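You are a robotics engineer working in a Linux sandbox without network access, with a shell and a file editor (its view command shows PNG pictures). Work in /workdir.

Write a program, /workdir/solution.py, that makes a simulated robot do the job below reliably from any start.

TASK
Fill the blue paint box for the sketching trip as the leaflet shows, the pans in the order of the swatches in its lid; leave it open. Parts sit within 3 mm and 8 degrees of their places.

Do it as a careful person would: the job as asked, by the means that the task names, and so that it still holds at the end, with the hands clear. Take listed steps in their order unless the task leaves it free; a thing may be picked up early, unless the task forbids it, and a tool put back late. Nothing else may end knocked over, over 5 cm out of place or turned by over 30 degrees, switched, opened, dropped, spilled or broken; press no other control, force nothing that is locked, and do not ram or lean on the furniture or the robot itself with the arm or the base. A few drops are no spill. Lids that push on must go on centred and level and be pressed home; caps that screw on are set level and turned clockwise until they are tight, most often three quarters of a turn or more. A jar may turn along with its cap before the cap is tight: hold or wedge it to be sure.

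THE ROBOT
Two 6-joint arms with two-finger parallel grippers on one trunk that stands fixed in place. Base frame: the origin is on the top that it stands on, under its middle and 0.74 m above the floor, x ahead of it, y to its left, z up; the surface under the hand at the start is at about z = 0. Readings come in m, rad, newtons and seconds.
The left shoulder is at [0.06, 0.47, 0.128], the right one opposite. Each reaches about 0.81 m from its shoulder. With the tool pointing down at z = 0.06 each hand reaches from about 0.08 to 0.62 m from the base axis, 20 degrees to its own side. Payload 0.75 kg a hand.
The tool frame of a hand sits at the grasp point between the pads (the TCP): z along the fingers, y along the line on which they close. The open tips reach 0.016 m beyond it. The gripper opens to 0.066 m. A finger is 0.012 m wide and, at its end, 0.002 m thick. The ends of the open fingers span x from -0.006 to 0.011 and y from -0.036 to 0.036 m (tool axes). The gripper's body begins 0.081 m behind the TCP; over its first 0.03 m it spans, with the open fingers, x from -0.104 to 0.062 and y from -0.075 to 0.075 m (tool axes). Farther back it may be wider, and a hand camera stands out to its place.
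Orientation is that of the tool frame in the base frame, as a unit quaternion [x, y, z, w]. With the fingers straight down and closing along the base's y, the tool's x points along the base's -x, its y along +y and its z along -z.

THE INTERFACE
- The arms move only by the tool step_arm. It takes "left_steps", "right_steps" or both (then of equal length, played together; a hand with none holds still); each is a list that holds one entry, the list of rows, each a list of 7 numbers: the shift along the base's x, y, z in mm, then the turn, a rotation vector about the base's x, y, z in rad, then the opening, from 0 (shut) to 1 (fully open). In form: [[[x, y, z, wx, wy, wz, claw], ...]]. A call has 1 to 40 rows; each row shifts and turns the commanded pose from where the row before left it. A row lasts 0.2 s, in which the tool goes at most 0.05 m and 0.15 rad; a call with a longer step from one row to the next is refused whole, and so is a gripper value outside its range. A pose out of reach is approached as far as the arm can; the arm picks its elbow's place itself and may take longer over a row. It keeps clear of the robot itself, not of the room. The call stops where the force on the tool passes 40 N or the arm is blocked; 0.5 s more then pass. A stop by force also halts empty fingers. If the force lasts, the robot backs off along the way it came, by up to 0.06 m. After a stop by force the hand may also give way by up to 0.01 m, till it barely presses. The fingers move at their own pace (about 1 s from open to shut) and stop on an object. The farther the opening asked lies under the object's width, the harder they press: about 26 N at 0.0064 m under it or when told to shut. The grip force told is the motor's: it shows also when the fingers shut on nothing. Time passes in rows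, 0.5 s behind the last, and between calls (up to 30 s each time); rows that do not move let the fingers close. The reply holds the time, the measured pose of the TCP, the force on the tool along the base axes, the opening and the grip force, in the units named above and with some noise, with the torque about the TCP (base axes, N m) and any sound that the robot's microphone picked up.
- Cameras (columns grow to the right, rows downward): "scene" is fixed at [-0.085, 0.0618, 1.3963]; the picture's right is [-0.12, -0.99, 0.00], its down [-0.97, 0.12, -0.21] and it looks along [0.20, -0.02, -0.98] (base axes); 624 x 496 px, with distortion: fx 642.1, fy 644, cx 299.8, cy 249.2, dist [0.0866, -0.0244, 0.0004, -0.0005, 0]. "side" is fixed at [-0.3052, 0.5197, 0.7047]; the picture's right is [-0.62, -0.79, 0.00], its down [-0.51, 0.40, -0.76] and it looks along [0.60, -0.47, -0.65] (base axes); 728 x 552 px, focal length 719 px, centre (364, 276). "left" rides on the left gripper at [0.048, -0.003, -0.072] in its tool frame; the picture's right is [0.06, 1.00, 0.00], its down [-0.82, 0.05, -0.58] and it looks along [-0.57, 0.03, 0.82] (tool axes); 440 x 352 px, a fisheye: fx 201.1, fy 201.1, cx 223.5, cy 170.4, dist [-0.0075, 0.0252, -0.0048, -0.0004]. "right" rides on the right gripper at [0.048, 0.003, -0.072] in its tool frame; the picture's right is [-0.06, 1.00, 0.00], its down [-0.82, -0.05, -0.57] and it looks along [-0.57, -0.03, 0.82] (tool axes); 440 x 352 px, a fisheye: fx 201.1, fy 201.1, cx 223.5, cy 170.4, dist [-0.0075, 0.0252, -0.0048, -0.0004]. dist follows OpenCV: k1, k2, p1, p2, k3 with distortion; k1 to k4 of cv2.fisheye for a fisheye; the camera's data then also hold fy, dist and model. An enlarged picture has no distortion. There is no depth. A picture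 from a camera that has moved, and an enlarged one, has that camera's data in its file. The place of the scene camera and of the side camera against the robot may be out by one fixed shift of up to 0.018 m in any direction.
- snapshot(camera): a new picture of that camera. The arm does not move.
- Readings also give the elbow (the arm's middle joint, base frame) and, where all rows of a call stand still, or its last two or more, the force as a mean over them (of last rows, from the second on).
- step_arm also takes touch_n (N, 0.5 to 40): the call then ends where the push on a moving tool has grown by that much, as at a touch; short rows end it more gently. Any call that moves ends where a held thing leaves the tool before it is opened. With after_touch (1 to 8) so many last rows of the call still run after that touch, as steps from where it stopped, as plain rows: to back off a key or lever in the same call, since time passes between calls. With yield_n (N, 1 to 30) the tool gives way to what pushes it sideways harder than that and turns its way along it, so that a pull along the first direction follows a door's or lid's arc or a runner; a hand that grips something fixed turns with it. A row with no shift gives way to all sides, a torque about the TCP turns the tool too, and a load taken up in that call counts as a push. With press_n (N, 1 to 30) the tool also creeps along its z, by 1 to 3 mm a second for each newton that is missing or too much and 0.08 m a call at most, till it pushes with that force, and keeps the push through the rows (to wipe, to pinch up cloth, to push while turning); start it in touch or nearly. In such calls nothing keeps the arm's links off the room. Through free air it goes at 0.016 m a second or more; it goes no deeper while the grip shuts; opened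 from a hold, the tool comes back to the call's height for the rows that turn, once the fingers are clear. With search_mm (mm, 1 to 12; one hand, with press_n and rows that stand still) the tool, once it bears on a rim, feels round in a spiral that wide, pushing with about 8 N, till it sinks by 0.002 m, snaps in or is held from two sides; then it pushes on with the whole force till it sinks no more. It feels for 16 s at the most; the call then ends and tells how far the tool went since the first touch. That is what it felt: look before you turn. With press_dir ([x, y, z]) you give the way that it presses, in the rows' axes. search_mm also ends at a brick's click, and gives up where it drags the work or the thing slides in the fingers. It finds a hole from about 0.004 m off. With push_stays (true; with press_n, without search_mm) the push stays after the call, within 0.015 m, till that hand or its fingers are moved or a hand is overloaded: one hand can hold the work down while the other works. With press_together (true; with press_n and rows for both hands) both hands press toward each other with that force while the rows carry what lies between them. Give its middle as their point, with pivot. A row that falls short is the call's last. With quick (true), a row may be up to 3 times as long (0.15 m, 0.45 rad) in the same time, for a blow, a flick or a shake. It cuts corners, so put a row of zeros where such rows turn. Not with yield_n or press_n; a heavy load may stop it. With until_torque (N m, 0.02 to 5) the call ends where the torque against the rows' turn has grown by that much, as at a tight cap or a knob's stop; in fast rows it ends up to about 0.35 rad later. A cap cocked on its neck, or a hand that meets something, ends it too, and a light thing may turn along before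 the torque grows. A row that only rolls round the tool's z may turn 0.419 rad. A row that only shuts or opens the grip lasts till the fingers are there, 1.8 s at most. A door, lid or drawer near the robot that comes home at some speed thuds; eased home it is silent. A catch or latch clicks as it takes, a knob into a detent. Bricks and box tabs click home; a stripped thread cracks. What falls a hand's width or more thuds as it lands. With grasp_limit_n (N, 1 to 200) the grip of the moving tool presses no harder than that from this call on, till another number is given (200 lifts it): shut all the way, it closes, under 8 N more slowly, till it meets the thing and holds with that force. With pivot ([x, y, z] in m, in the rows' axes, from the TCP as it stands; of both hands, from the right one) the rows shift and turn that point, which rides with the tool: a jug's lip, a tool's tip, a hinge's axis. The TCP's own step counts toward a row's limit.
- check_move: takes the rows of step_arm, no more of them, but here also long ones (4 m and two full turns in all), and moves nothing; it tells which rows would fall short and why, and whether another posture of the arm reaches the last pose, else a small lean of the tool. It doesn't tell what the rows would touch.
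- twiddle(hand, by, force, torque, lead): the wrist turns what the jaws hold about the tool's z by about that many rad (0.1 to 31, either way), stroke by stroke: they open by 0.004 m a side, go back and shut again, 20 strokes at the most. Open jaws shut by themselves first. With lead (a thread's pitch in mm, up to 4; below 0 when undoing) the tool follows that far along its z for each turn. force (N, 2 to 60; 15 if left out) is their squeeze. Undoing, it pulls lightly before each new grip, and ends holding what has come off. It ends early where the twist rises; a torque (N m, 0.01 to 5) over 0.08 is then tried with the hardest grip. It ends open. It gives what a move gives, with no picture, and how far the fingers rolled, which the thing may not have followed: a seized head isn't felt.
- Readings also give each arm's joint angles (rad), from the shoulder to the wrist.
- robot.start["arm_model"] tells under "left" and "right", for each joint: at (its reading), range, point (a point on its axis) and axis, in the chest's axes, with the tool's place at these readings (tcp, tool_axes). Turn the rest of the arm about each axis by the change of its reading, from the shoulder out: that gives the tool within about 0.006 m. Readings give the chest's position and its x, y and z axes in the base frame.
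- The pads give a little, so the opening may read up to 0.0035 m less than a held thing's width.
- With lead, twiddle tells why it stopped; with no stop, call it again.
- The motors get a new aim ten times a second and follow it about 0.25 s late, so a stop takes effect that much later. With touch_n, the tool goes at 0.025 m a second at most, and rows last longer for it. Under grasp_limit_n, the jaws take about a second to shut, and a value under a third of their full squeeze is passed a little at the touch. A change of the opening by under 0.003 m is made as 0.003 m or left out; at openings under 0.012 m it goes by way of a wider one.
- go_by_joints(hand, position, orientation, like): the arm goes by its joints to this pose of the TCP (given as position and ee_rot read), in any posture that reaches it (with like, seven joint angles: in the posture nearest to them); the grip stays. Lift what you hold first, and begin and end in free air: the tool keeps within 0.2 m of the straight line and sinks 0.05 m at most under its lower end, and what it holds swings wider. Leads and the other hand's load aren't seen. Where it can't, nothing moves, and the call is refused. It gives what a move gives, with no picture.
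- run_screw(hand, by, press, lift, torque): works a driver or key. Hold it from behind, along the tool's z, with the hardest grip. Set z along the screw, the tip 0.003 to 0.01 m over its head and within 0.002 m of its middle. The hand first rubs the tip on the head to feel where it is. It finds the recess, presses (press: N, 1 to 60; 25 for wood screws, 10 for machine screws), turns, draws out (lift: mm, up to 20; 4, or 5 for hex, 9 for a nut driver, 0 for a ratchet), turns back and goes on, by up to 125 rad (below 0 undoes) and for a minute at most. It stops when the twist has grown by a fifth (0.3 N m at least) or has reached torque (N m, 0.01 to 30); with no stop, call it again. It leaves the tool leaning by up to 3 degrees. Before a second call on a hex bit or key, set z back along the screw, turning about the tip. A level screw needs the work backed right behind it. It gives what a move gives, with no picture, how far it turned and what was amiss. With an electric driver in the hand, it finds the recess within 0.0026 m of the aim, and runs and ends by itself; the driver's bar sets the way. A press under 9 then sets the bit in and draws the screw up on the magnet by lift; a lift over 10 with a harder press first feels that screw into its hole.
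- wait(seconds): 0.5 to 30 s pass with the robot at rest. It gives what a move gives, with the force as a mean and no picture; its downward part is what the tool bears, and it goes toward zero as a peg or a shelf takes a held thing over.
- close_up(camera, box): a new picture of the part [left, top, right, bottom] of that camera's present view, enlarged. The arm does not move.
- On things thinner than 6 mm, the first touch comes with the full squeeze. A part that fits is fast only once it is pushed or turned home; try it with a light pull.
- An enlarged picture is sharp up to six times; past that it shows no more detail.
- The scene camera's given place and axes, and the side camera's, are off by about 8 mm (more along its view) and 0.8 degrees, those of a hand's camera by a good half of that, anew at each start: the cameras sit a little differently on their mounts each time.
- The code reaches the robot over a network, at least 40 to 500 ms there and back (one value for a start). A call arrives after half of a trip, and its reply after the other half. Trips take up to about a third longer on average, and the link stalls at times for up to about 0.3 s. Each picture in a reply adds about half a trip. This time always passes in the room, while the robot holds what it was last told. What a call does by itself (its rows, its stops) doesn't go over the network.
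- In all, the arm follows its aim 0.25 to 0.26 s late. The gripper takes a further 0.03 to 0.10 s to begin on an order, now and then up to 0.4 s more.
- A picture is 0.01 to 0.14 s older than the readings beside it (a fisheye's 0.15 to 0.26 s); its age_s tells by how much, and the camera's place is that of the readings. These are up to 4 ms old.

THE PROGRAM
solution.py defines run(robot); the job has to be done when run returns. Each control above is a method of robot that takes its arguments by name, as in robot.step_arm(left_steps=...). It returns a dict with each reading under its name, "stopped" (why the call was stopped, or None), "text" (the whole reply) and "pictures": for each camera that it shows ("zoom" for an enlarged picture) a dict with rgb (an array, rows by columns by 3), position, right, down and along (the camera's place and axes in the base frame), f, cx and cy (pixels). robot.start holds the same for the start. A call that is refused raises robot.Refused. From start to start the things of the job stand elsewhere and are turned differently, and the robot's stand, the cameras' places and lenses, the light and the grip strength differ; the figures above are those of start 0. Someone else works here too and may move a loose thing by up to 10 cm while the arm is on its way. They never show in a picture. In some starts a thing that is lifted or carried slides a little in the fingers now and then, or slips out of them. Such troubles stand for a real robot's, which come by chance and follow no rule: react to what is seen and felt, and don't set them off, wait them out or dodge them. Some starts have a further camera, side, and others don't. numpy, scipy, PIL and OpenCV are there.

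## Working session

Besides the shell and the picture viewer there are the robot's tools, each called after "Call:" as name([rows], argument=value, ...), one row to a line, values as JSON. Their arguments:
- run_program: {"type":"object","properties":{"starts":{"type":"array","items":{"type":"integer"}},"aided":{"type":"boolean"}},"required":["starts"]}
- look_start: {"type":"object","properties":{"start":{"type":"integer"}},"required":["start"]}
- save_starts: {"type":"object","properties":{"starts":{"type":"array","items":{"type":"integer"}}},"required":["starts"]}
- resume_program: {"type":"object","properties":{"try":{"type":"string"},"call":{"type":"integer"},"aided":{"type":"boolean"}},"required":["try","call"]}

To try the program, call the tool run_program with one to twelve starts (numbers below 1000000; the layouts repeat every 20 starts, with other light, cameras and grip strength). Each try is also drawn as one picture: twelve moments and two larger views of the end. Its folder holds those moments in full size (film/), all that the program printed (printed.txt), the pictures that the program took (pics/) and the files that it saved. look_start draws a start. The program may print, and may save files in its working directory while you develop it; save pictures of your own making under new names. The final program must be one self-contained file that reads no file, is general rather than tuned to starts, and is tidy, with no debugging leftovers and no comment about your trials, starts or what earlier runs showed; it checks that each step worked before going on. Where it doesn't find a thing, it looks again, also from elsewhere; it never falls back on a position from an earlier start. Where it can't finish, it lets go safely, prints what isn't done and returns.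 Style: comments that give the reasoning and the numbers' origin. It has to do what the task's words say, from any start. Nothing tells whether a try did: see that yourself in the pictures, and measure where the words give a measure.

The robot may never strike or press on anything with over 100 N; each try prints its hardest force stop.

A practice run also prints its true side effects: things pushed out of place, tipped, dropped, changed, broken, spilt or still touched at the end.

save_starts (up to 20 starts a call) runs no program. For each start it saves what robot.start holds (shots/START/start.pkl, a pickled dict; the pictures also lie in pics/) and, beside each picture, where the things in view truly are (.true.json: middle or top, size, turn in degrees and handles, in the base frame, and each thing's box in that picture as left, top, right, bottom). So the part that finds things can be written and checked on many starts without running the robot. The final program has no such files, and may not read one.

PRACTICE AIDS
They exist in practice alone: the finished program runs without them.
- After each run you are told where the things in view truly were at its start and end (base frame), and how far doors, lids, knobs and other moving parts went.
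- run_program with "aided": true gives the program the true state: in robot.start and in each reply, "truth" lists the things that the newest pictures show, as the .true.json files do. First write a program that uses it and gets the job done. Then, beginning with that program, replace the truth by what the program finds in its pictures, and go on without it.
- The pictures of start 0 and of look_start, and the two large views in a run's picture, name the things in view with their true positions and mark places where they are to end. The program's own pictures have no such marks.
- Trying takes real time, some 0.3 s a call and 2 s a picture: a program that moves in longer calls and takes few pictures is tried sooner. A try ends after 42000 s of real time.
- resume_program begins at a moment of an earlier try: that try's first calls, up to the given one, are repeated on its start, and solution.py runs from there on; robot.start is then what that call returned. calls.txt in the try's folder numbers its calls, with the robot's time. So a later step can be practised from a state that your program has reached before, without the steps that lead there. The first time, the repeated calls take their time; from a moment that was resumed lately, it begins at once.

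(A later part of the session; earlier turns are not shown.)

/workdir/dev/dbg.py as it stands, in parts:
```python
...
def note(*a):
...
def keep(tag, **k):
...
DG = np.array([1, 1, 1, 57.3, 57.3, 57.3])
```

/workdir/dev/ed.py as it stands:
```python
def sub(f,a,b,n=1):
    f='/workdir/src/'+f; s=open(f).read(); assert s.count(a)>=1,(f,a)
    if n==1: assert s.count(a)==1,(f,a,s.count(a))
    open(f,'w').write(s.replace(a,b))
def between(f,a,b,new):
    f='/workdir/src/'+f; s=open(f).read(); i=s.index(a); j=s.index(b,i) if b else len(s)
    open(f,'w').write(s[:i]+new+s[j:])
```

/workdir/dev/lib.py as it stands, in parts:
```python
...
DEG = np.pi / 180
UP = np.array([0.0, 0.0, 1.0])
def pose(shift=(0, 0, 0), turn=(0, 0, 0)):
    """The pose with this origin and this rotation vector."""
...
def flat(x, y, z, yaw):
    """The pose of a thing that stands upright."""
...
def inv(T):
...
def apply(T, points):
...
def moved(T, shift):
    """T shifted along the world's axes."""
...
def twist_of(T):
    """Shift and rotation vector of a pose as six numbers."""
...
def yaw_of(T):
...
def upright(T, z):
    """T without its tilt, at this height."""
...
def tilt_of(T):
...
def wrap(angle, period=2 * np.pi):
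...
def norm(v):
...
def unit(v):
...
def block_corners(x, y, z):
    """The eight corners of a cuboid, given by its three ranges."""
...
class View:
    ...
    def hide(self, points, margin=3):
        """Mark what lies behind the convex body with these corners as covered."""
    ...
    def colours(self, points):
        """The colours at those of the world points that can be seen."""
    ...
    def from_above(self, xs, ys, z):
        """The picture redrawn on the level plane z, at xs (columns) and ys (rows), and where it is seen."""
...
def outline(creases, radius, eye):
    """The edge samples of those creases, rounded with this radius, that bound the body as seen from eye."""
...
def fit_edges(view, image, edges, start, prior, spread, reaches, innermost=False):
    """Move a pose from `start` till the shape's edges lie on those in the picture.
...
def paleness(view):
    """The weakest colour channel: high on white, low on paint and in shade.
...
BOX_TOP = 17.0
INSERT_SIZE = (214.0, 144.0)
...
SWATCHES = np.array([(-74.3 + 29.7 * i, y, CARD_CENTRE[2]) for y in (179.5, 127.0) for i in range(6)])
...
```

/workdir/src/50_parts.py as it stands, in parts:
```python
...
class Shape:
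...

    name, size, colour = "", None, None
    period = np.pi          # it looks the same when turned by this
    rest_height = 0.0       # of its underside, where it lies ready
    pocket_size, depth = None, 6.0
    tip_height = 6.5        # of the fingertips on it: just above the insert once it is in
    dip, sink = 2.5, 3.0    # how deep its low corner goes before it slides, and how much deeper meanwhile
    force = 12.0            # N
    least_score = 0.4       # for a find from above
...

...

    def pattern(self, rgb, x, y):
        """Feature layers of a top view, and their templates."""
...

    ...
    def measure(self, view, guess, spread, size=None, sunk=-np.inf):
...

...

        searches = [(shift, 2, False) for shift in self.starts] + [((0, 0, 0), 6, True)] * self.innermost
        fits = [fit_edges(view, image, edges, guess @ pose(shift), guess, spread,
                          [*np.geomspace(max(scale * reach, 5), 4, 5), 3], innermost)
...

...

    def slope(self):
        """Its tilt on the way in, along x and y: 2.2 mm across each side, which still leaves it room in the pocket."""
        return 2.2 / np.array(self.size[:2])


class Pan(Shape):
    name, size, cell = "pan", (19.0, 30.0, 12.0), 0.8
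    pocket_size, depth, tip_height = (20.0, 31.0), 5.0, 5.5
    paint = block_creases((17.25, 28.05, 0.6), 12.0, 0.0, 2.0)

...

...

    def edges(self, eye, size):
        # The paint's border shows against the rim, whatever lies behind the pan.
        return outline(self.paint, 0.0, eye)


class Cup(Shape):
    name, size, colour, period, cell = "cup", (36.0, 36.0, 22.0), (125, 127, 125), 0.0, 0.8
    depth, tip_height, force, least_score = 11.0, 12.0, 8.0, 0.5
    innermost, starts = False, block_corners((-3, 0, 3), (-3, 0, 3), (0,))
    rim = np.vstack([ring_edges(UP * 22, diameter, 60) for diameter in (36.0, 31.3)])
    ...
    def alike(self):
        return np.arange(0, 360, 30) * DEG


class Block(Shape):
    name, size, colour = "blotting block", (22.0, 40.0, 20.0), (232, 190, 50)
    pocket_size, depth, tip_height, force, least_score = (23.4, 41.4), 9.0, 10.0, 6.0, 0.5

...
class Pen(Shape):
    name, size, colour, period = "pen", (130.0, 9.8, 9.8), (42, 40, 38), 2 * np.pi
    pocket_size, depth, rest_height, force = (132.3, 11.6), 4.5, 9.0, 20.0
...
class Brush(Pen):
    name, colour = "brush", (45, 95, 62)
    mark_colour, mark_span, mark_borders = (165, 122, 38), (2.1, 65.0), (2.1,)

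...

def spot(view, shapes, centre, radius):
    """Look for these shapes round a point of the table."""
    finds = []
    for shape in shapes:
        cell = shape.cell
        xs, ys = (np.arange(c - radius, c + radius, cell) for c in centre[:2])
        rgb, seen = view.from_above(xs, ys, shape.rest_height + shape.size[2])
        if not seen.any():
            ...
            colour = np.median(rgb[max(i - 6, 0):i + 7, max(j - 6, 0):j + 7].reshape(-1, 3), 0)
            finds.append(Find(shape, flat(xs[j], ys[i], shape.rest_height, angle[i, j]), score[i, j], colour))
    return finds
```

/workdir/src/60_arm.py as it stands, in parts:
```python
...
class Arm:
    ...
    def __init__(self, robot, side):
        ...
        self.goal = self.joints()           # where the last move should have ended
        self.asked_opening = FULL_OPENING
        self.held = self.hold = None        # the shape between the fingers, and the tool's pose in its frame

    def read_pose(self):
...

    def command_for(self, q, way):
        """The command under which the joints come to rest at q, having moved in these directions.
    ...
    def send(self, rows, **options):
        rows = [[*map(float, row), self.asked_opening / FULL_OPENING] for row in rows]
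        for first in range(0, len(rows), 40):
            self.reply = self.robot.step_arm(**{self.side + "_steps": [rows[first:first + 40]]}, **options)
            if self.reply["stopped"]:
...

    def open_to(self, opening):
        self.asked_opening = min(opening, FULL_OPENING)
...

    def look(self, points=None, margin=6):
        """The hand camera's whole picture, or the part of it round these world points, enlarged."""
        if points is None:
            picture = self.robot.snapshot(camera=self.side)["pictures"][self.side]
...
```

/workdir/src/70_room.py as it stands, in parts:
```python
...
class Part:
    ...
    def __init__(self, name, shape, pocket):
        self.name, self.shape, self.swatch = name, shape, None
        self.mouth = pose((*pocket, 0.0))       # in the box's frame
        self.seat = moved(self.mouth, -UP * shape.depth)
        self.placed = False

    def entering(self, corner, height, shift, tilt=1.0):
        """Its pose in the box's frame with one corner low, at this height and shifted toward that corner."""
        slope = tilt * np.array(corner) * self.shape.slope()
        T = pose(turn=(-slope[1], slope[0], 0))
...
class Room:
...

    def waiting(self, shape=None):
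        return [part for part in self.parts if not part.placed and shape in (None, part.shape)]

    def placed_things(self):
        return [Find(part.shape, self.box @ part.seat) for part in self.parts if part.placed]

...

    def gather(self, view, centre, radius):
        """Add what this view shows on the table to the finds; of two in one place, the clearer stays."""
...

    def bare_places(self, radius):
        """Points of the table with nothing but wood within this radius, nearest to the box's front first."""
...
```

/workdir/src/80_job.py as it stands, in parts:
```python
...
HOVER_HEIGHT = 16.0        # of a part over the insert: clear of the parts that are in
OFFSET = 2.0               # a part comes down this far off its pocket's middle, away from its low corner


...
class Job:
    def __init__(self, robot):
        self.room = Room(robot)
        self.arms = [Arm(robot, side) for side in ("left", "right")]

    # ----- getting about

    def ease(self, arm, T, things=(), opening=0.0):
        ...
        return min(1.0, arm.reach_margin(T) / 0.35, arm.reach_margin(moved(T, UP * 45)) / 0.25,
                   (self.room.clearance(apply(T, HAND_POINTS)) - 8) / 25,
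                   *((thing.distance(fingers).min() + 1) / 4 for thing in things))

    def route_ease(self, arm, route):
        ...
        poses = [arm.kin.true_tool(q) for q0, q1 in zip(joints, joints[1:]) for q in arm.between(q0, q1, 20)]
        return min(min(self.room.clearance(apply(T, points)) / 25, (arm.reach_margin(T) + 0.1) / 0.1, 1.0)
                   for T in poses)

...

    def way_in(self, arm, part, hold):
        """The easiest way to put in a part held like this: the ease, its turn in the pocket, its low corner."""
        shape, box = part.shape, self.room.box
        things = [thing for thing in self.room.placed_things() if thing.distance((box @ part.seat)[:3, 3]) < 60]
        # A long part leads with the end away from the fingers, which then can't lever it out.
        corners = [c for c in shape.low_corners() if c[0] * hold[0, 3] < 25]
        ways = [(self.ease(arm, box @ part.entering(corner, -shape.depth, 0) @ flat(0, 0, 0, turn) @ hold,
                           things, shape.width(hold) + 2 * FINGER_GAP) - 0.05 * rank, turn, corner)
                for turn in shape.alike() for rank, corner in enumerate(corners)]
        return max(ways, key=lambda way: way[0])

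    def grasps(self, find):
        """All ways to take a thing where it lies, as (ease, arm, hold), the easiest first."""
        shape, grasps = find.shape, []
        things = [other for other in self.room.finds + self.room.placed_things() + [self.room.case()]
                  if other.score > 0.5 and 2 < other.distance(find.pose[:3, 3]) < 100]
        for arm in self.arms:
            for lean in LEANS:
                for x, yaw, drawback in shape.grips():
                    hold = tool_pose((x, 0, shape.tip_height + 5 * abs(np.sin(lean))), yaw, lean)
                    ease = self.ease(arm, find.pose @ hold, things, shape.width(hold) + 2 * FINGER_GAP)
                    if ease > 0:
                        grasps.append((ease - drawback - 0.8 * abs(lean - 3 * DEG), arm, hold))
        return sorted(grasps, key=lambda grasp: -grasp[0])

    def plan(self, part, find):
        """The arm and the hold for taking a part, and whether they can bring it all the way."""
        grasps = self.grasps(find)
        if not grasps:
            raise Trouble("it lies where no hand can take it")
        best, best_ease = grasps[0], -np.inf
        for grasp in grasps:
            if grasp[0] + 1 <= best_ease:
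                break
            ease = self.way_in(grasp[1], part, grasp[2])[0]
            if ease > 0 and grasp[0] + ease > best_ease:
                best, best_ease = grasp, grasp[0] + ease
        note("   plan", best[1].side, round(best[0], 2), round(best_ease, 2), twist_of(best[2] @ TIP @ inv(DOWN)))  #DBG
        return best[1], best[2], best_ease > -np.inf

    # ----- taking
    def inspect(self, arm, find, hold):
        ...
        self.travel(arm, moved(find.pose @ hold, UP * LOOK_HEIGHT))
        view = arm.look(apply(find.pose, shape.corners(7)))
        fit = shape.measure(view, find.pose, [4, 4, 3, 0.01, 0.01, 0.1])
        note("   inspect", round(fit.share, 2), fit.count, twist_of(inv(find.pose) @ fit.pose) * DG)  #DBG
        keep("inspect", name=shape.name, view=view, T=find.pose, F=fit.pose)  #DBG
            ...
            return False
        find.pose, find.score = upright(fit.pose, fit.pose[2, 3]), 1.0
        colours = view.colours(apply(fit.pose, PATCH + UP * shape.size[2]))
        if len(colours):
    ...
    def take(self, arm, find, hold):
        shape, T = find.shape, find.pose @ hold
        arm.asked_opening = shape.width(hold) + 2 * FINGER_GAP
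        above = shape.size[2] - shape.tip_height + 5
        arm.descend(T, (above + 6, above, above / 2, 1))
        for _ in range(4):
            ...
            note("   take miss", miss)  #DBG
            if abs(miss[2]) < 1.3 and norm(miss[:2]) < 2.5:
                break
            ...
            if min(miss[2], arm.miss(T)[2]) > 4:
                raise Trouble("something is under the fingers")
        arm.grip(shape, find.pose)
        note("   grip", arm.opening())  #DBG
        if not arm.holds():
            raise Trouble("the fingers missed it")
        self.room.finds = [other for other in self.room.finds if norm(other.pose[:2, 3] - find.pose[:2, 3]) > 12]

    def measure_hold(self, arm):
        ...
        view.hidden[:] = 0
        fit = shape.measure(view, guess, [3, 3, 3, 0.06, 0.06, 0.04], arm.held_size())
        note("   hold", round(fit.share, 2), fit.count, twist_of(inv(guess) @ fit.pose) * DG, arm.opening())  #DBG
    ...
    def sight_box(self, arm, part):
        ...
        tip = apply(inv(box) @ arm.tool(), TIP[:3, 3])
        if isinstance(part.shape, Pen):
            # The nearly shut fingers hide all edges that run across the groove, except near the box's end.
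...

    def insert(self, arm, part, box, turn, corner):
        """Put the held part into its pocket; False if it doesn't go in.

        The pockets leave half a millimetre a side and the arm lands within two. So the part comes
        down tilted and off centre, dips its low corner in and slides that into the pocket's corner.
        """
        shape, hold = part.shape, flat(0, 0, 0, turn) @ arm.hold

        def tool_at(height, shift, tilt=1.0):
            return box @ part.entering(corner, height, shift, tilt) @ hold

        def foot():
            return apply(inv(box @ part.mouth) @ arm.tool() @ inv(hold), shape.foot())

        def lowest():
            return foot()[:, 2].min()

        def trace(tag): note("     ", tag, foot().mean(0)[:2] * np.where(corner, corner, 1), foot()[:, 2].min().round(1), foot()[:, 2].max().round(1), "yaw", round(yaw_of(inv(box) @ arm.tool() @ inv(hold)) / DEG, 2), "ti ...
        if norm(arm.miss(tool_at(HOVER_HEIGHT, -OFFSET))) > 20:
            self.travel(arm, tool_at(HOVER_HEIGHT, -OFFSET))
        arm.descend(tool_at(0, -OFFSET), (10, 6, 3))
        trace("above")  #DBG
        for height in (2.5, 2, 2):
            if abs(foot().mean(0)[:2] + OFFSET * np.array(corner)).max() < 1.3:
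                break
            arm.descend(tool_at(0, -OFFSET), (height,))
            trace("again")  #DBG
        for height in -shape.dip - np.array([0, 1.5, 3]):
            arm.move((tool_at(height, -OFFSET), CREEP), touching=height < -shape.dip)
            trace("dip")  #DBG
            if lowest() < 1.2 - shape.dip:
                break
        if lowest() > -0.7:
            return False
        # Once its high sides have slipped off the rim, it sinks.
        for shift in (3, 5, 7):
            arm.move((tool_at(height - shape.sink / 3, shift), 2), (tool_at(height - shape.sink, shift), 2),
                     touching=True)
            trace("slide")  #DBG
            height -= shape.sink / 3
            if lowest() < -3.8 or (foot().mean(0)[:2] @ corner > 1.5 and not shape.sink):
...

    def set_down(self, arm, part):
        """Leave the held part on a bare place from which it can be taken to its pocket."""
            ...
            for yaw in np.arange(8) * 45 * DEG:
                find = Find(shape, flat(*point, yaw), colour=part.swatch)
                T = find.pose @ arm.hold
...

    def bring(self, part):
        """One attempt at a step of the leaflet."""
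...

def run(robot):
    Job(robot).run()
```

View /workdir/dev/m.png

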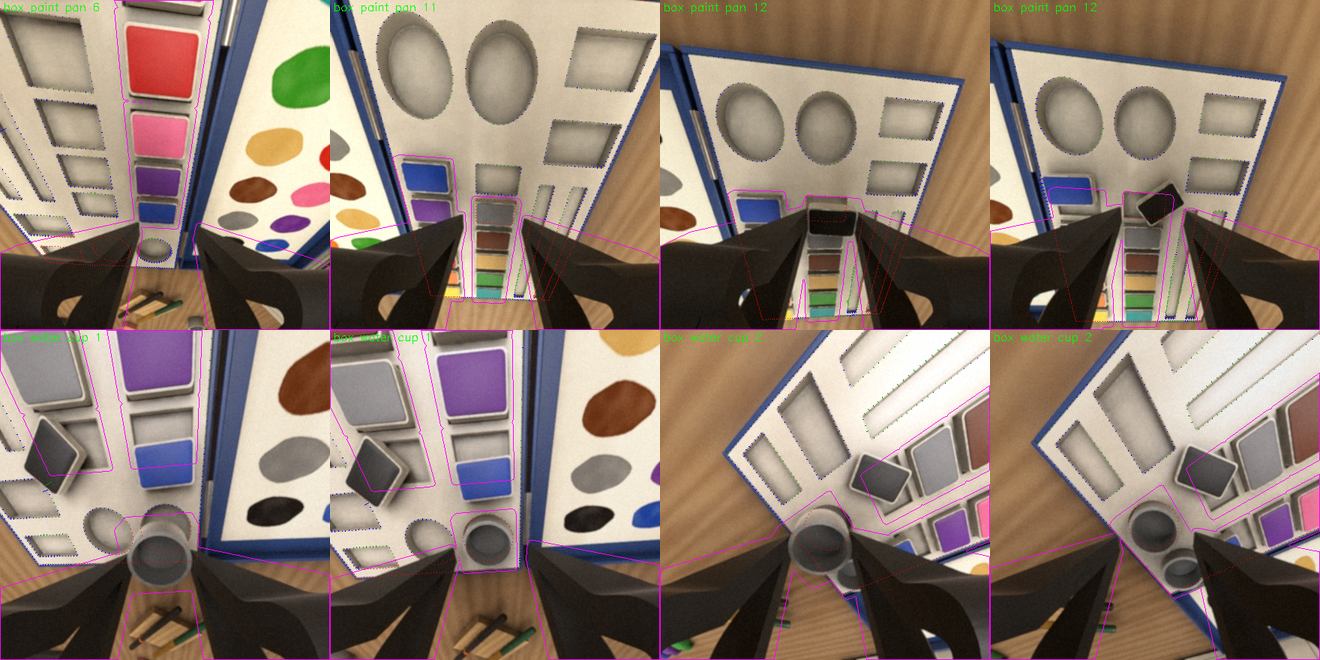

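```bash
cd /workdir/dev && cp -r ../src src_014 && cat > t39.py <<'E'
from lib import *
import pickle
D=[d for d in pickle.load(open('/workdir/runs/015_start0/cm.pkl','rb')) if norm((d[0]@TIP)[:2,3]-(60,470))<262 and (d[0]@TIP)[1,3]>250]
ok=np.array(['every' in t for T,n,t in D])
for name,f in dict(cyl=lambda r,z:r, top170=lambda r,z:np.maximum(r,z-110),top250=lambda r,z:np.maximum(r,z-170),cone=lambda r,z:r+0.1*np.maximum(z-130,0),cone2=lambda r,z:r+0.25*np.maximum(z-130,0),cone3=lambda r,z:r+0.2*abs(z-110),sph=lambda r,z:np.hypot(r,np.maximum(z-128,0))).items():
    c=[]
    for T,n,t in D:
        P=apply(T,HAND_POINTS); c.append(f(np.hypot(P[:,0]-60,P[:,1]-470),P[:,2]).min())
    c=np.array(c); s=np.sort(c[~ok])[::-1]; print(name,s[:5].round(),'ok lost',(c[ok]<s[0]).sum(),(c[ok]<s[2]).sum(),'of',ok.sum())
E
python3 t39.py; python3 - <<'E'
from t33 import *
for s in range(20):
    d=sorted((round(np.hypot(t['centre'][0]*1e3-60,abs(t['centre'][1])*1e3-470)),t['name'][6:9]) for t in truth(s)); print(s,d[:2],end=' ')
E
```

```text
cyl [105. 102. 100. 100.  98.] ok lost 29 20 of 163
top170 [105. 102. 100. 100.  98.] ok lost 28 20 of 163
top250 [105. 102. 100. 100.  98.] ok lost 29 20 of 163
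cone [105. 102. 100. 100.  98.] ok lost 28 19 of 163
cone2 [105. 102. 100. 100.  98.] ok lost 27 19 of 163
cone3 [109. 103. 103. 102. 100.] ok lost 31 20 of 163
sph [105. 102. 100. 100.  98.] ok lost 27 19 of 163
0 [(164, 'ora'), (219, 'pin')] 1 [(149, 'blu'), (181, 'red')] 2 [(243, 'gre'), (276, 'bro')] 3 [(235, 'pin'), (270, 'ora')] 4 [(156, 'tea'), (261, 'bro')] 5 [(189, 'yel'), (197, 'tea')] 6 [(147, ' wa'), (192, 'tea')] 7 [(266, ' wa'), (270, 'gre')] 8 [(160, ' wa'), (191, 'ora')] 9 [(207, ' wa'), (270, 'pin')] 10 [(168, 'ora'), (218, ' wa')] 11 [(237, 'yel'), (267, 'pin')] 12 [(145, 'bro'), (187, 'tea')] 13 [(166, 'blu'), (192, ' wa')] 14 [(159, 'yel'), (188, 'bla')] 15 [(155, 'gre'), (204, 'ng ')] 16 [(164, 'bro'), (177, 'blu')] 17 [(208, ' wa'), (248, 'pur')] 18 [(215, 'ng '), (242, 'gre')] 19 [(185, 'bei'), (213, 'yel')] 
```

```bash
cd /workdir/dev && cat > e1.py <<'E'
from ed import *
P='50_parts.py'
between(P,'    tip_height = 6.5 ','    force = 12.0','''    tip_height = 7.5        # of the fingertips on it: 1.5 mm above the insert once it is in
    # Its way in. Each side is lower than the opposite one by `fall`, which still leaves it room in the
    # pocket. It comes down off the middle by `offset`, three times the arm's usual error, till its
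    # low corner is `dip` deep; it slides, is pressed `sink` deeper, and keeps `last_tilt` of its tilt.
    fall, offset, dip, sink, last_tilt = 3.2, 2.3, 3.2, 3.0, 0.0
''')
sub(P,'''        searches = [(shift, 2, False) for shift in self.starts] + [((0, 0, 0), 6, True)] * self.innermost
''','''        searches = [(shift, 2, False) for shift in self.starts if (np.abs(shift) <= spread[:3]).all()]
        searches += [((0, 0, 0), 6, True)] * self.innermost
''')
sub(P,'''    def slope(self):
        """Its tilt on the way in, along x and y: 2.2 mm across each side, which still leaves it room in the pocket."""
        return 2.2 / np.array(self.size[:2])

''','''    def on_white(self, colour):
        """The shape to look for where it lies on the box, given the colour that it had on the table."""
        return self


class Patch(Shape):
    """A part's coloured top alone, since a light rim doesn't show on the box."""

    least_score, cell = 0.25, 0.8

    def __init__(self, shape, colour):
        self.size, self.period, self.distance, self.colour = shape.size, shape.period, shape.distance, colour

''')
sub(P,"    pocket_size, depth, tip_height = (20.0, 31.0), 5.0, 5.5\n","    pocket_size, depth, tip_height, force = (20.0, 31.0), 5.0, 6.3, 20.0\n    fall, dip = 2.2, 2.3\n")
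sub(P,'''        return outline(self.paint, 0.0, eye)
''','''        return outline(self.paint, 0.0, eye)

    def on_white(self, colour):
        return Patch(self, colour)
''')
sub(P,"    depth, tip_height, force, least_score = 11.0, 12.0, 8.0, 0.5\n    innermost, starts = False, block_corners((-3, 0, 3), (-3, 0, 3), (0,))","    depth, tip_height, force, least_score = 11.0, 13.0, 8.0, 0.5\n    fall, dip = 2.5, 2.8\n    innermost, starts = False, block_corners((-3, 0, 3), (-3, 0, 3), (0,))")
sub(P,'''        return np.arange(0, 360, 30) * DEG

''','''        return np.arange(0, 360, 30) * DEG

    def on_white(self, colour):
        return Patch(self, colour)

''')
sub(P,"(23.4, 41.4), 9.0, 10.0, 6.0, 0.5","(23.4, 41.4), 9.0, 11.0, 6.0, 0.5")
between(P,'    name, size, colour, period = "pen"','    def pattern','''    name, size, colour, period = "pen", (129.0, 9.5, 9.5), (42, 40, 38), 2 * np.pi
    pocket_size, depth, rest_height, force = (132.3, 11.6), 4.5, 10.3, 20.0
    tip_height = 2.0       # the fingers reach under its axis
    # It gives way in the fingers, so its far end is pressed onto the groove's floor. The fingers
    # don't fit into the groove, so the near end drops in when they open.
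    fall, offset, dip, sink, last_tilt = 10.0, 4.0, 7.0, 0.0, 0.65
    mark_colour, mark_span, mark_borders = (230, 115, 30), (23.4, 28.4), (24.5, 27.3)
    innermost, starts = False, block_corners((-4, -2, 0, 2, 4), (-2, 0, 2), (0,))

''')
sub(P,'''
    def slope(self):
        return np.array([5.0 / self.size[0], 0.0])
''','')
sub(P,"(2.1, 65.0), (2.1,)","(1.9, 65.0), (1.9,)")

A='60_arm.py'
sub(A,'''    def command_for(self''','''    def base_clearance(self, T):
        """How far the hand would be from the 100 mm round the shoulder that the robot keeps clear, by its readings."""
        points = apply(self.kin.forward(self.kin.readings_for(T)), HAND_POINTS)
        return norm((points - self.kin.shoulder)[:, :2]).min() - 100

    def command_for(self''')
sub(A,'''        self.asked_opening = FULL_OPENING
        self.held =''','''        self.asked_opening = FULL_OPENING
        self.settled = True
        self.held =''')
sub(A,'''        for first in range(0, len(rows), 40):
''','''        self.settled = False
        for first in range(0, len(rows), 40):
''')
sub(A,'''    def look(self, points=None, margin=6):
        """The hand camera's whole picture, or the part of it round these world points, enlarged."""
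''','''    def settle(self):
        """Let the arm come to rest: a picture is up to 0.26 s older than the readings that go with it."""
        if not self.settled:
            self.reply, self.settled = self.robot.wait(seconds=0.5), True

    def look(self, points=None, margin=6):
        """The hand camera's whole picture, or the part of it round these world points, enlarged."""
        self.settle()
''')

R='70_room.py'
sub(R,'''        self.name, self.shape, self.swatch = name, shape, None
''','''        self.name, self.shape = name, shape
        self.swatch = self.colour = None        # its colour in the lid, and its own once it has been picked up
''')
sub(R,'''        self.placed = False
''','''        self.placed = False
        self.failures = []                      # the arms and low corners with which it didn't go in
''')
sub(R,"slope = tilt * np.array(corner) * self.shape.slope()","slope = tilt * self.shape.fall * np.array(corner) / self.shape.size[:2]")
sub(R,'''    def placed_things(self):
''','''    def strays(self):
        """The parts that have been picked up and aren't in their places."""
        return [part for part in self.waiting() if part.colour is not None]

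    def placed_things(self):
''')
between(R,'    def gather(self','    def bare_places','''    def add(self, find):
        """Note a find. Of two in one place the clearer stays; each closer look that failed counts against it."""
        find.score -= 0.15 * sum(find.repeats(other, 6) for other in self.mistakes)
        twins = [other for other in self.finds if find.repeats(other, 18)]
        if all(find.score > other.score for other in twins) and find.score > find.shape.least_score:
            self.finds = [other for other in self.finds if other not in twins] + [find]

    def gather(self, view, centre, radius):
        """Add what this view shows on the table to the finds."""
        view.hide(apply(self.leaflet, LEAFLET_CORNERS))       # it shows pictures of all the parts
        for find in spot(view, filter(self.waiting, SHAPES), centre, radius):
            point = find.pose[:3, 3]
            if self.box_distance(point) > 0 and self.clearance(point[None]) > 0:
                self.add(find)

    def gather_strays(self):
        """Add the parts that have come to lie on the box. They count as surer than any on the table."""
        known = np.array([*apply(self.box, SWATCHES), *(thing.pose[:3, 3] for thing in self.placed_things())])
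        for part in self.strays():
            shape = part.shape
            for find in spot(self.box_view, [shape.on_white(part.colour)], self.case().pose[:3, 3], 190, BOX_TOP):
                point = find.pose[:3, 3]
                if self.box_distance(point) < 0 and norm((known - point)[:, :2]).min() > 6:
                    self.add(Find(shape, find.pose, find.score + 0.5, find.colour))

    def survey(self):
        """Look for the missing parts all over the table and the box, in enlarged pictures from above."""
        self.finds = []
        self.gather_strays()
        for x in (50, 290, 530):
            for y in (-420, -140, 140, 420):
                view = self.look(block_corners((x - 160, x + 160), (y - 180, y + 180), (0,)))
                if view:
                    self.gather(view, (x, y), 220)

    def in_place(self, parts):
        """Those of the parts that lie in their pockets as seen from above. A pen has 2 mm of play at each end."""
        view, good = self.look(apply(self.box, INSERT_CORNERS)), []
        box = fit_edges(view, paleness(view), self.box_edges(), self.box, self.box,
                        [2, 2, 0.1, 1e-3, 1e-3, 0.02], (4, 2, 1.5)).pose
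        for part in parts:
            seat = box @ part.seat
            fit = part.shape.measure(view, seat, [4, 4, 0.3, 0.003, 0.003, 0.05], sunk=part.shape.depth)
            x, y, _ = abs(apply(inv(seat), fit.pose[:3, 3]))
            note("   in place", part.name, round(fit.share, 2), twist_of(inv(seat) @ fit.pose) * DG)  #DBG
            if fit.share > 0.6 and x < (2.7 if part.shape.long else 1.8) and y < 1.8:
                good.append(part)
        keep("end", view=view, B=box)  #DBG
        return good

''')
sub(P,'''    period = np.pi          #''','''    long = False            # held near one end, and too thin for the hand's camera to tell its height
    period = np.pi          #''')
sub(P,'''name, size, colour, period = "pen", (129.0, 9.5, 9.5), (42, 40, 38), 2 * np.pi''','''name, size, colour, long, period = "pen", (129.0, 9.5, 9.5), (42, 40, 38), True, 2 * np.pi''')
sub(P,'''def spot(view, shapes, centre, radius):
    """Look for these shapes round a point of the table."""''','''def spot(view, shapes, centre, radius, height=None):
    """Look for these shapes round a point, at the height where they lie ready or at the given one."""''')
sub(P,'''        cell = shape.cell
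''','''        cell, z = shape.cell, height or shape.rest_height
''')
sub(P,"view.from_above(xs, ys, shape.rest_height + shape.size[2])","view.from_above(xs, ys, z + shape.size[2])")
sub(P,"flat(xs[j], ys[i], shape.rest_height, angle[i, j])","flat(xs[j], ys[i], z, angle[i, j])")

J='80_job.py'
sub(J,'OFFSET = 2.0               # a part comes down this far off its pocket\'s middle, away from its low corner\n','ATTEMPTS = 8               # for each part\n')
sub(J,'''        self.arms = [Arm(robot, side) for side in ("left", "right")]
''','''        self.arms = [Arm(robot, side) for side in ("left", "right")]
        self.grips_tried = []       # as tool poses, so that a grip that fails isn't the first choice again
''')
sub(J,'''                   (self.room.clearance(apply(T, HAND_POINTS)) - 8) / 25,
''','''                   (self.room.clearance(apply(T, HAND_POINTS)) - 8) / 25, (arm.base_clearance(T) - 5) / 15,
''')
sub(J,'''        return min(min(self.room.clearance(apply(T, points)) / 25, (arm.reach_margin(T) + 0.1) / 0.1, 1.0)
                   for T in poses)''','''        return min(min(self.room.clearance(apply(T, points)) / 25, arm.base_clearance(T) / 20,
                       (arm.reach_margin(T) + 0.1) / 0.1, 1.0) for T in poses)''')
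between(J,'    def way_in(','    def plan(','''    def way_in(self, arm, part, hold):
        """The easiest way to put in a part held like this: the ease, its turn in the pocket, its low corner."""
        shape, box = part.shape, self.room.box
        place = (box @ part.seat)[:3, 3]
        things = [thing for thing in self.room.placed_things() if thing.distance(place) < 60]
        outward = unit((place - arm.kin.shoulder)[:2]) @ box[:2, :2]
        ways = []
        for corner in shape.low_corners():
            # A long part leads with the end away from the fingers, which then can't lever it out.
            if corner[0] * hold[0, 3] > 25:
                continue
            # A slide toward the shoulder turns that joint round, and the part rises as it does.
            # The best slide runs across the arm, and away from the neighbour that is already in.
            out = outward @ unit(np.array(corner))
            drawback = (0.6 * max(0, -out - 0.2) + 0.15 * max(0, out - 0.3) + 0.05 * (corner[0] > 0)
                        + 0.2 * part.failures.count((arm, corner)))
            for turn in shape.alike():
                T = box @ part.entering(corner, -shape.depth, 0) @ flat(0, 0, 0, turn) @ hold
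                ease = self.ease(arm, T, things, shape.width(hold) + 2 * FINGER_GAP)
                ways.append((ease * np.exp(-drawback) if ease > 0 else ease, turn, corner))
        return max(ways, key=lambda way: way[0])

    def neighbours(self, find):
        return [other for other in self.room.finds + self.room.placed_things() + [self.room.case()]
                if other.score > 0.5 and other is not find and -2 < other.distance(find.pose[:3, 3]) < 100]

    def grasps(self, find, arms):
        """All ways to take a thing where it lies, as (ease, arm, hold), the easiest first."""
        shape, things, grasps = find.shape, self.neighbours(find), []
        for arm in arms:
            for lean in LEANS:
                for x, yaw, drawback in shape.grips():
                    T = find.pose @ tool_pose((x, 0, shape.tip_height + 5 * abs(np.sin(lean))), yaw, lean)
                    if self.room.on_insert(find):
                        T, low = raised(T, BOX_TOP + 1), T
                        drawback += 0.2 * (T - low)[2, 3]
                    hold = inv(find.pose) @ T
                    ease = self.ease(arm, T, things, shape.width(hold) + 2 * FINGER_GAP)
                    drawback += 0.4 * sum(other is arm and abs(S - T)[:3, 3].max() < 15 and abs(S - T)[:3, :3].max() < 0.25
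                                          for other, S in self.grips_tried)
                    if ease > 0:
                        grasps.append((ease - drawback - 0.8 * abs(lean - 3 * DEG), arm, hold))
        return sorted(grasps, key=lambda grasp: -grasp[0])

''')
sub(J,"grasps = self.grasps(find)\n","grasps = self.grasps(find, arms or self.arms)\n")
sub(J,"def plan(self, part, find):","def plan(self, part, find, arms=None):")
sub(R,'''    def waiting(self''','''    def on_insert(self, find):
        return (abs(apply(inv(self.box), find.pose[:3, 3])[:2]) < np.array(INSERT_SIZE) / 2 + 3).all()

    def waiting(self''')
between(J,'        view = arm.look(apply(find.pose, shape.corners(7)))','        note("   inspect"','''        if self.room.box_distance(find.pose[:3, 3]) < 0:
            # In the lid, in a pocket, on the insert or on other parts, and perhaps askew.
            heights, tilt = BOX_TOP + np.array([-13, -shape.depth, 0, 7]), 0.15
        else:
            heights, tilt = {shape.rest_height, 0.0}, 0.01
        guesses = [upright(find.pose, z) for z in heights]
        view = arm.look(np.vstack([apply(guess, shape.corners(7)) for guess in guesses]))
        fit = max((shape.measure(view, guess, [4, 4, 3, tilt, tilt, 0.1]) for guess in guesses),
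                  key=lambda fit: fit.count)
''')
sub(J,'''        find.pose, find.score = upright(fit.pose, fit.pose[2, 3]), 1.0
        colours''','''        find.pose = fit.pose if tilt > 0.1 else upright(fit.pose, fit.pose[2, 3])
        find.score = max(find.score, 1.0)
        colours''')
sub(J,'''        arm.asked_opening = shape.width(hold) + 2 * FINGER_GAP
        above = shape.size[2] - shape.tip_height + 5
''','''        self.grips_tried.append((arm, T))
        arm.asked_opening = shape.width(hold) + 2 * FINGER_GAP
        above = shape.size[2] - shape.tip_height + 5
''')
sub(J,"if abs(miss[2]) < 1.3 and norm","if abs(miss[2]) < 1.1 and norm")
sub(J,'raise Trouble("something is under the fingers")','raise Trouble("the fingers don\'t get down to it")')
sub(J,'''        if not arm.holds():
            raise Trouble("it slipped out")
''','''        arm.settle()
        if not arm.holds():
            raise Trouble("it slipped out")
''')
sub(J,"fit = shape.measure(view, guess, [3, 3, 3, 0.06, 0.06, 0.04], arm.held_size())","fit = shape.measure(view, guess, [1 if shape.long else 3, 3, 3, 0.06, 0.06, 0.04], arm.held_size())")
sub(J,"if isinstance(part.shape, Pen):","if part.shape.long:")
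between(J,'    def insert(self','    def set_down','''    def insert(self, arm, part, box, turn, corner):
        """Put the held part into its pocket; False if it doesn't go in.

        The pockets leave half a millimetre a side and the arm lands within two. So the part comes
        down tilted and off centre, dips its low corner in and slides that into the pocket's corner.
        """
        shape = part.shape

        def tool_at(height, shift, tilt=1.0):
            return box @ part.entering(corner, height, shift, tilt) @ flat(0, 0, 0, turn) @ arm.hold

        def foot():
            return apply(inv(box @ part.mouth) @ arm.held_pose(), shape.foot())

        def lowest():
            return foot()[:, 2].min()

        def trace(tag): note("     ", tag, foot().mean(0)[:2] * np.where(corner, corner, 1), foot()[:, 2].min().round(1), foot()[:, 2].max().round(1), "yaw", round(wrap(yaw_of(inv(box) @ arm.held_pose()) - turn) / DEG, 2), "tip", round((inv(box) @ arm.tool() @ TIP)[2, 3], 1))  #DBG
        start = -shape.offset
        if norm(arm.miss(tool_at(HOVER_HEIGHT, start))) > 20:
            self.travel(arm, tool_at(HOVER_HEIGHT, start))
        arm.descend(tool_at(0, start), (10, 6, 3))
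        trace("above")  #DBG
        for height in (2.5, 2, 2):
            if abs(foot().mean(0)[:2] - start * np.array(corner)).max() < 1.3:
                break
            arm.descend(tool_at(0, start), (height,))
            trace("again")  #DBG
        height = -shape.dip
        arm.move((tool_at(height, start), CREEP))
        trace("dip")  #DBG
        if lowest() > 0.6 * height:
            height -= 1.3
            arm.move((tool_at(height, start), CREEP), touching=True)
            trace("dip")  #DBG
        if lowest() > -0.5:
            return False
        # The wrist gives by about 4 mm per newton, so sliding too far does no harm. Once the
        # high sides have slipped off the rim, the part sinks.
        legs = [(tool_at(height - shape.sink / 4, 3), 2)]
        for shift in (3.5, 7, 10):
            arm.move(*legs, (tool_at(height - shape.sink, shift), 2), touching=True)
            trace("slide")  #DBG
            legs = []
            if (shape.sink and lowest() < -shape.fall - 1.7) or (foot().mean(0)[:2] * corner).max() > 2.2:
                break
        height = max(lowest() - 2.5, -shape.depth - 1) if shape.sink else height
        arm.move((tool_at(height, 1.5, shape.last_tilt), 2), touching=True)
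        trace("level")  #DBG
        if shape.long:
            return lowest() < -2
        # Had it stayed on the rim, it would have been pushed up in the fingers, which the readings don't show.
        self.measure_hold(arm)
        trace("check")  #DBG
        if foot()[:, 2].mean() > -2 or foot()[:, 2].max() > -0.8:
            return False
        if lowest() > 1.5 - shape.depth:
            arm.move((tool_at(-shape.depth, 0.5, 0), 2), touching=True)
            trace("home")  #DBG
        return True

    def put_in(self, arm, part):
        """Carry the held part to its pocket and leave it there. False if this hold won't do."""
        for _ in range(3):
            ease, turn, corner = self.way_in(arm, part, arm.hold)
            note("   way", round(ease, 2), round(turn / DEG), corner)  #DBG
            if ease < -0.1:
                break
            hover = self.room.box @ part.entering(corner, HOVER_HEIGHT, 0) @ flat(0, 0, 0, turn) @ arm.hold
            if norm(arm.miss(hover)) > 30:
                self.travel(arm, hover)
            self.measure_hold(arm)
            if (arm.hold @ TIP)[2, 3] < part.shape.tip_height - 2.3:
                break       # the fingers would land on the insert first
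            box = self.sight_box(arm, part)
            if box is None:
                self.find_box()
                continue
            done = self.insert(arm, part, box, turn, corner)
            if done:
                arm.release()
            arm.lift(24)
            if done:
                return True
            part.failures.append((arm, corner))
        return False

    def sits(self, arm, part, T):
        """Whether a part that this hand's camera sees at T sits in its pocket.

        It is measured to half a millimetre; on the rim, its middle is higher by 2.5 mm at least.
        """
        box = self.sight_box(arm, part)
        error = inv((self.room.box if box is None else box) @ part.seat) @ T
        note("   seated", 1.0, 0, twist_of(error) * DG, arm.reply["time"])  #DBG
        return norm(error[:2, 3]) < 2.2 and abs(error[2, 3]) < 2.5 and tilt_of(error) < 5 * DEG

    def seated(self, arm, part):
        """Look whether the part that the arm has just let go of sits in its pocket."""
        if part.shape.long:
            self.find_box()
            return bool(self.room.in_place([part]))
        seat = self.room.box @ part.seat
        view = arm.look(apply(seat, part.shape.corners(7)))
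        fit = part.shape.measure(view, seat, [3, 3, 3, 0.08, 0.08, 0.03], sunk=part.shape.depth)
        keep("seated", name=part.shape.name, view=view, T=seat, F=fit.pose)  #DBG
        if fit.share < 0.8: note("   share", fit.share)  #DBG
        return fit.share > 0.55 and self.sits(arm, part, fit.pose)

''')
sub(A,'''    def open_to(self''','''    def lift(self, height):
        """Straight up from a touch, the first 3 mm slowly."""
        here = self.tool()
        self.move((moved(here, UP * 3), CREEP), (moved(here, UP * height), SLOW), touching=True)

    def open_to(self''')
sub(J,"find = Find(shape, flat(*point, yaw), colour=part.swatch)","find = Find(shape, flat(*point, yaw), colour=part.colour)")
between(J,'    def bring(self','def run(robot)','''    # ----- the whole

    def bring(self, part):
        """One attempt at a step of the leaflet."""
        find = self.match(part) or self.search(part)
        if find is None:
            raise Trouble("it can't be found")
        arm, hold, _ = self.plan(part, find)
        colour = find.colour
        if not self.inspect(arm, find, hold):
            self.room.mistakes.append(find)
            raise Trouble("it isn't where it was seen")
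        if self.match(part) is not find:
            return
        if self.room.box_distance(find.pose[:3, 3]) < 0:
            if not part.shape.long and self.sits(arm, part, find.pose):
                part.placed = True
                self.room.finds.remove(find)
                return
            hold = self.plan(part, find, [arm])[1]
            self.travel(arm, moved(find.pose @ hold, UP * LOOK_HEIGHT))
        part.colour = colour
        self.take(arm, find, hold)
        if not self.put_in(arm, part):
            self.set_down(arm, part)
        elif self.seated(arm, part):
            part.placed = True
        else:
            raise Trouble("it doesn't sit in its pocket")

    def clear_hands(self, part):
        """Leave nothing between the fingers: set it down on the table, or if that fails, let go where it is."""
        for arm in self.arms:
            try:
                arm.settle()
                if arm.holds():
                    keep("trouble", view=arm.look(), T=arm.held_pose(), name=arm.held.name)  #DBG
                    self.set_down(arm, part)
            except Trouble as trouble:
                print(f"{part.name}: {trouble}")
            if arm.held:
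                note("   at", arm.held_pose()[:3, 3], arm.opening(), arm.reply["time"])  #DBG
                arm.release()

    def complete(self, part):
        """Attempt a step till the part sits, with a new look at the table after each trouble."""
        troubled = False
        for _ in range(ATTEMPTS):
            note(part.name)  #DBG
            try:
                if troubled or not self.room.finds:
                    self.survey()
                    keep("trouble scene", view=self.room.box_view)  #DBG
                troubled = False
                self.bring(part)
            except Trouble as trouble:
                print(f"{part.name}: {trouble}")
                note("TROUBLE", trouble)  #DBG
                troubled = True
                self.clear_hands(part)
            if part.placed:
                return

    def run(self):
        self.find_box()
        for arm in self.arms:
            self.calibrate(arm)
        self.room.read_swatches()
        for part in self.room.parts:
            self.complete(part)
        # A part may have been knocked out since; what looks doubtful from above gets a closer look.
        note("final")  #DBG
        self.find_box()
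        placed = [part for part in self.room.parts if part.placed]
        good = self.room.in_place(placed)
        for part in placed:
            if part not in good:
                part.placed, self.room.finds = False, []
                self.complete(part)
        for arm in self.arms:
            self.park(arm)
        self.find_box(); self.room.in_place([])  #DBG


''')
sub(J,'''def run(robot):
    Job(robot).run()''','''def run(robot):
    job = Job(robot)
    try:
        job.run()
    except Trouble as trouble:
        print(f"Stopping: {trouble}")
    missing = [part.name for part in job.room.waiting()]
    print("Not in place: " + ", ".join(missing) if missing else "The paint box is filled.")''')
E
python3 e1.py && cd .. && python3 build.py dev/dbg.py && cd dev && python3 t26.py 2>&1 | cut -c1-200
```

```text
0 l+0:10/10 l+28:1/10 l+0:10/10 l+0:10/10 l+10:10/10 l+10:10/9 l+0:10/10 l+0:10/9 l+0:10/9 l+0:10/9 l+0:10/9 l+10:10/9 r+0:10/10 r+0:10/10 r+0:10/10 1.1
1 l+0:10/10 l+0:10/10 l+10:10/10 l-0:10/10 l+0:10/9 l+28:3/9 l+0:10/9 l+10:9/9 l+0:10/9 l+0:10/9 l+0:10/9 l+0:10/9 r+0:10/10 r+0:10/10 r-0:10/10 0.8
2 l+0:10/10 l-0:10/10 l-0:10/10 l-0:10/10 l+10:10/10 l+10:10/10 l-0:10/10 l+0:10/10 l+0:10/10 l+0:10/9 l+0:10/9 l+10:10/9 r-0:10/10 r+0:10/10 r+10:9/10 0.6
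3 r+28:10/7 l+0:10/10 l+0:10/10 l+0:10/10 l+0:10/10 l-0:10/10 l-0:10/10 l+0:10/10 l+0:10/10 l+0:10/10 l+0:10/9 r+0:10/10 r+0:10/10 r+20:9/10 r+0:10/10 0.6
4 l+0:10/10 l+0:10/10 l+10:10/10 l-20:9/10 l+10:10/10 l+20:10/9 l+28:8/9 l+0:10/10 l+0:10/9 l+0:10/9 r+0:10/10 l+10:10/9 r-0:10/10 r+20:10/10 r+0:10/10 0.6
5 l+0:10/10 l-0:10/10 l+0:10/10 l+0:10/10 r+0:10/10 r+28:4/10 l-0:10/9 l-0:10/9 l+20:10/9 l+0:10/9 l+0:10/9 r+28:9/9 r+0:10/10 r-0:10/10 r-0:10/10 0.6
6 l+0:10/10 l+0:10/9 l+0:10/9 l+0:10/9 l+10:10/9 l+10:10/9 l-0:10/9 l-0:10/9 l+20:5/9 l-0:10/9 l+0:10/9 l+10:10/9 r+0:10/10 r+28:10/10 r-0:10/10 0.6
7 l+0:10/10 l+0:10/10 l+20:10/10 l-0:10/10 l+10:10/10 l+20:9/9 l+0:10/10 l+0:10/10 r+10:10/10 r-0:10/10 l+0:10/9 l+10:10/9 r+0:10/10 r-0:10/10 r+0:10/10 0.6
8 l+0:10/10 l-0:10/9 l+0:10/9 l-0:10/9 l+0:10/9 l-10:10/9 l-0:10/9 l+0:10/9 r+28:4/10 l+0:10/9 l+0:10/9 l+0:10/9 r+20:10/10 r+0:10/10 r+0:10/10 0.6
9 l+0:10/10 l+0:10/10 l+10:10/10 l+0:10/10 l+10:10/10 l+20:10/9 l-10:8/10 l-0:10/10 l-0:10/9 l+0:10/9 r+10:10/10 l+10:10/9 r+0:10/10 r+0:10/10 r+0:10/10 0.5
10 l+0:10/10 Xl+10:10/-0!RELAY l-0:10/10 r-0:10/10 r+0:10/10 l+20:10/10 l+0:10/10 l+0:10/10 l+0:10/9 l-0:10/9 l+10:10/9 l+10:10/9 r+0:10/10 r-0:10/10 r+0:10/10 0.6
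11 l+0:10/10 l+0:10/10 l-0:10/10 l-0:10/10 l+0:10/10 l+0:10/10 l+0:10/10 l+0:10/10 l+0:10/10 Xl+0:10/-0!RELAY l+0:10/10 l+0:10/10 r-0:10/10 r-0:10/10 r+0:10/10 0.6
12 l+0:10/10 l-0:10/10 l+0:10/10 l-0:10/10 l-0:10/10 l+0:10/10 l+20:10/10 l-0:10/10 l-0:10/10 Xl+28:10/-1!RELAY l+0:10/10 l+0:10/10 r+0:10/10 r+0:10/10 r+0:10/10 0.5
13 l+0:10/10 l+0:10/10 l+0:10/10 l+0:10/10 l-0:10/10 l+28:8/10 l+0:10/10 l+0:10/10 l+0:10/9 l+0:10/9 l+0:10/9 l+0:10/9 r+0:10/10 r+0:10/9 r+0:10/6 0.8
14 Xl+20:10/9 r-28:4/10 l+0:10/9 l+0:10/9 l+0:10/9 l+0:10/9 l+20:8/9 l-0:10/9 l+0:10/9 l+0:10/9 l-0:10/9 l+0:10/9 r+0:10/10 r+0:10/10 r+28:10/9 0.7
15 l+0:10/9 l+0:10/9 l+0:10/9 l-0:10/9 l-0:10/9 l+0:10/9 l+0:10/9 l+28:6/8 Xl-28:10/-1!RELAY l+10:10/9 l+0:10/9 l+0:10/8 r+0:10/10 r+10:10/10 r+0:10/10 0.6
16 l+0:10/10 l-0:10/10 l+0:10/10 l+0:10/10 l+10:10/10 l+10:10/10 l-0:10/10 l+0:10/10 l+0:10/10 l+20:10/10 l+0:10/9 l+10:10/9 r+0:10/10 r+0:10/10 r+0:10/10 0.5
17 l+0:10/9 l+0:10/9 l+0:10/9 l+0:10/9 l+0:10/9 l+10:10/9 l+0:10/9 l+0:10/9 l-0:10/9 l+10:10/9 l+0:10/9 l-0:10/9 r+0:10/10 r+0:10/10 r+28:10/10 0.7
18 l-0:10/10 l-0:10/10 l+0:10/10 l+10:10/10 r+0:10/10 l+20:10/10 l+0:10/10 l-0:10/10 l+0:10/10 l+0:10/10 l+10:10/9 l+10:10/9 r+0:10/10 r+0:10/10 r+0:10/10 0.5
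19 l-0:10/10 l-0:10/10 l+0:10/10 l+0:10/10 l+0:10/9 l+0:10/9 l+0:10/9 l-0:10/9 l+0:10/9 l+0:10/9 l+0:10/9 l+0:10/9 r+0:10/10 r+0:10/10 r+0:10/10 0.7
```

```bash
cd /workdir/dev && cat > t47.py <<'E'
from viz import *
from sm import nums
np.set_printoptions(precision=2, suppress=True, linewidth=200)
for s in (0,6,7,8,12):
    run=f'014_start{s}'; K=kept(run)
    v=[k for k in K if k['tag']=='end'][0]['view']
    L=open(f'../runs/{run}/notes.txt').read().splitlines()
    n=nums([l for l in L if l.startswith('find_box')][-1]); box=pose(n[2:5],n[5:8])
    parts=leaflet_steps(); out=[]
    for i in (0,2,5,8,9,10,11,12,14,15,16):
        p=parts[i]
        col=np.median(v.colours(apply(box@p.seat,PATCH+UP*p.shape.size[2])),0)*WOOD/wood_colour(v.rgb)
        if s==8 and i in(5,11): col={5:np.array([40,75,190.]),11:np.array([55,55,55.])}[i]
        F=spot(v,[p.shape.on_white(col)],box[:3,3],130,BOX_TOP)
        F=sorted(F,key=lambda f:-f.score)
        own=[f for f in F if norm((box@p.seat)[:2,3]-f.pose[:2,3])<20]
        known=np.array([(box@q.seat)[:2,3] for q in parts])
        other=[f for f in F if f not in own and (abs(apply(inv(box),f.pose[:3,3])[:2])<(110,75)).all()]
        out.append(f"{p.name[-5:]} {own[0].score if own else 0:.2f}"+''.join(f" ({f.score:.2f}{'' if norm(known-f.pose[:2,3]).min()<6 else '!'})" for f in other[:3]))
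    print(s,' | '.join(out))
E
python3 t47.py
```

```text
0 pan 1 0.88 (0.57) (0.28) (0.25!) | pan 3 0.84 (0.27) | pan 6 0.67 (0.43!) | pan 9 0.85 | an 10 0.73 (0.29) | an 11 0.47 (0.38!) (0.34!) (0.33) | an 12 0.80 (0.51) (0.50) (0.45!) | cup 1 0.43 (0.43!) (0.35!) | block 0.82 | raser 0.68 (0.35) | pen 0.59
6 pan 1 0.86 (0.31) (0.29) | pan 3 0.80 (0.29) | pan 6 0.68 | pan 9 0.77 | an 10 0.73 (0.33) | an 11 0.46 (0.38!) (0.36!) (0.33!) | an 12 0.77 (0.52) (0.41!) (0.36) | cup 1 0.43 (0.35) | block 0.82 | raser 0.70 (0.39) | pen 0.54
7 pan 1 0.89 (0.57) (0.26) | pan 3 0.86 (0.28) | pan 6 0.39 (0.62!) (0.59!) (0.57!) | pan 9 0.84 | an 10 0.75 | an 11 0.49 (0.42!) (0.40!) (0.38!) | an 12 0.72 (0.51!) (0.49) (0.46) | cup 1 0.38 (0.36!) (0.36!) (0.28) | block 0.86 | raser 0.76 (0.33) | pen 0.61
8 pan 1 0.86 (0.32) (0.27) | pan 3 0.81 (0.34) (0.31) | pan 6 0.47 | pan 9 0.80 | an 10 0.71 | an 11 0.45 (0.46!) (0.38!) (0.35!) | an 12 0.42 (0.29!) (0.29!) (0.29) | cup 1 0.43 (0.35!) (0.34) | block 0.85 | raser 0.73 (0.38) (0.31) | pen 0.55
12 pan 1 0.88 (0.47!) (0.30) | pan 3 0.82 (0.28) | pan 6 0.68 (0.34!) | pan 9 0.80 | an 10 0.00 (0.64!) (0.63!) (0.61!) | an 11 0.40 (0.40!) (0.37!) (0.37!) | an 12 0.72 (0.55) (0.50) (0.40!) | cup 1 0.40 (0.38!) (0.30!) | block 0.84 | raser 0.69 (0.37) | pen 0.54
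```

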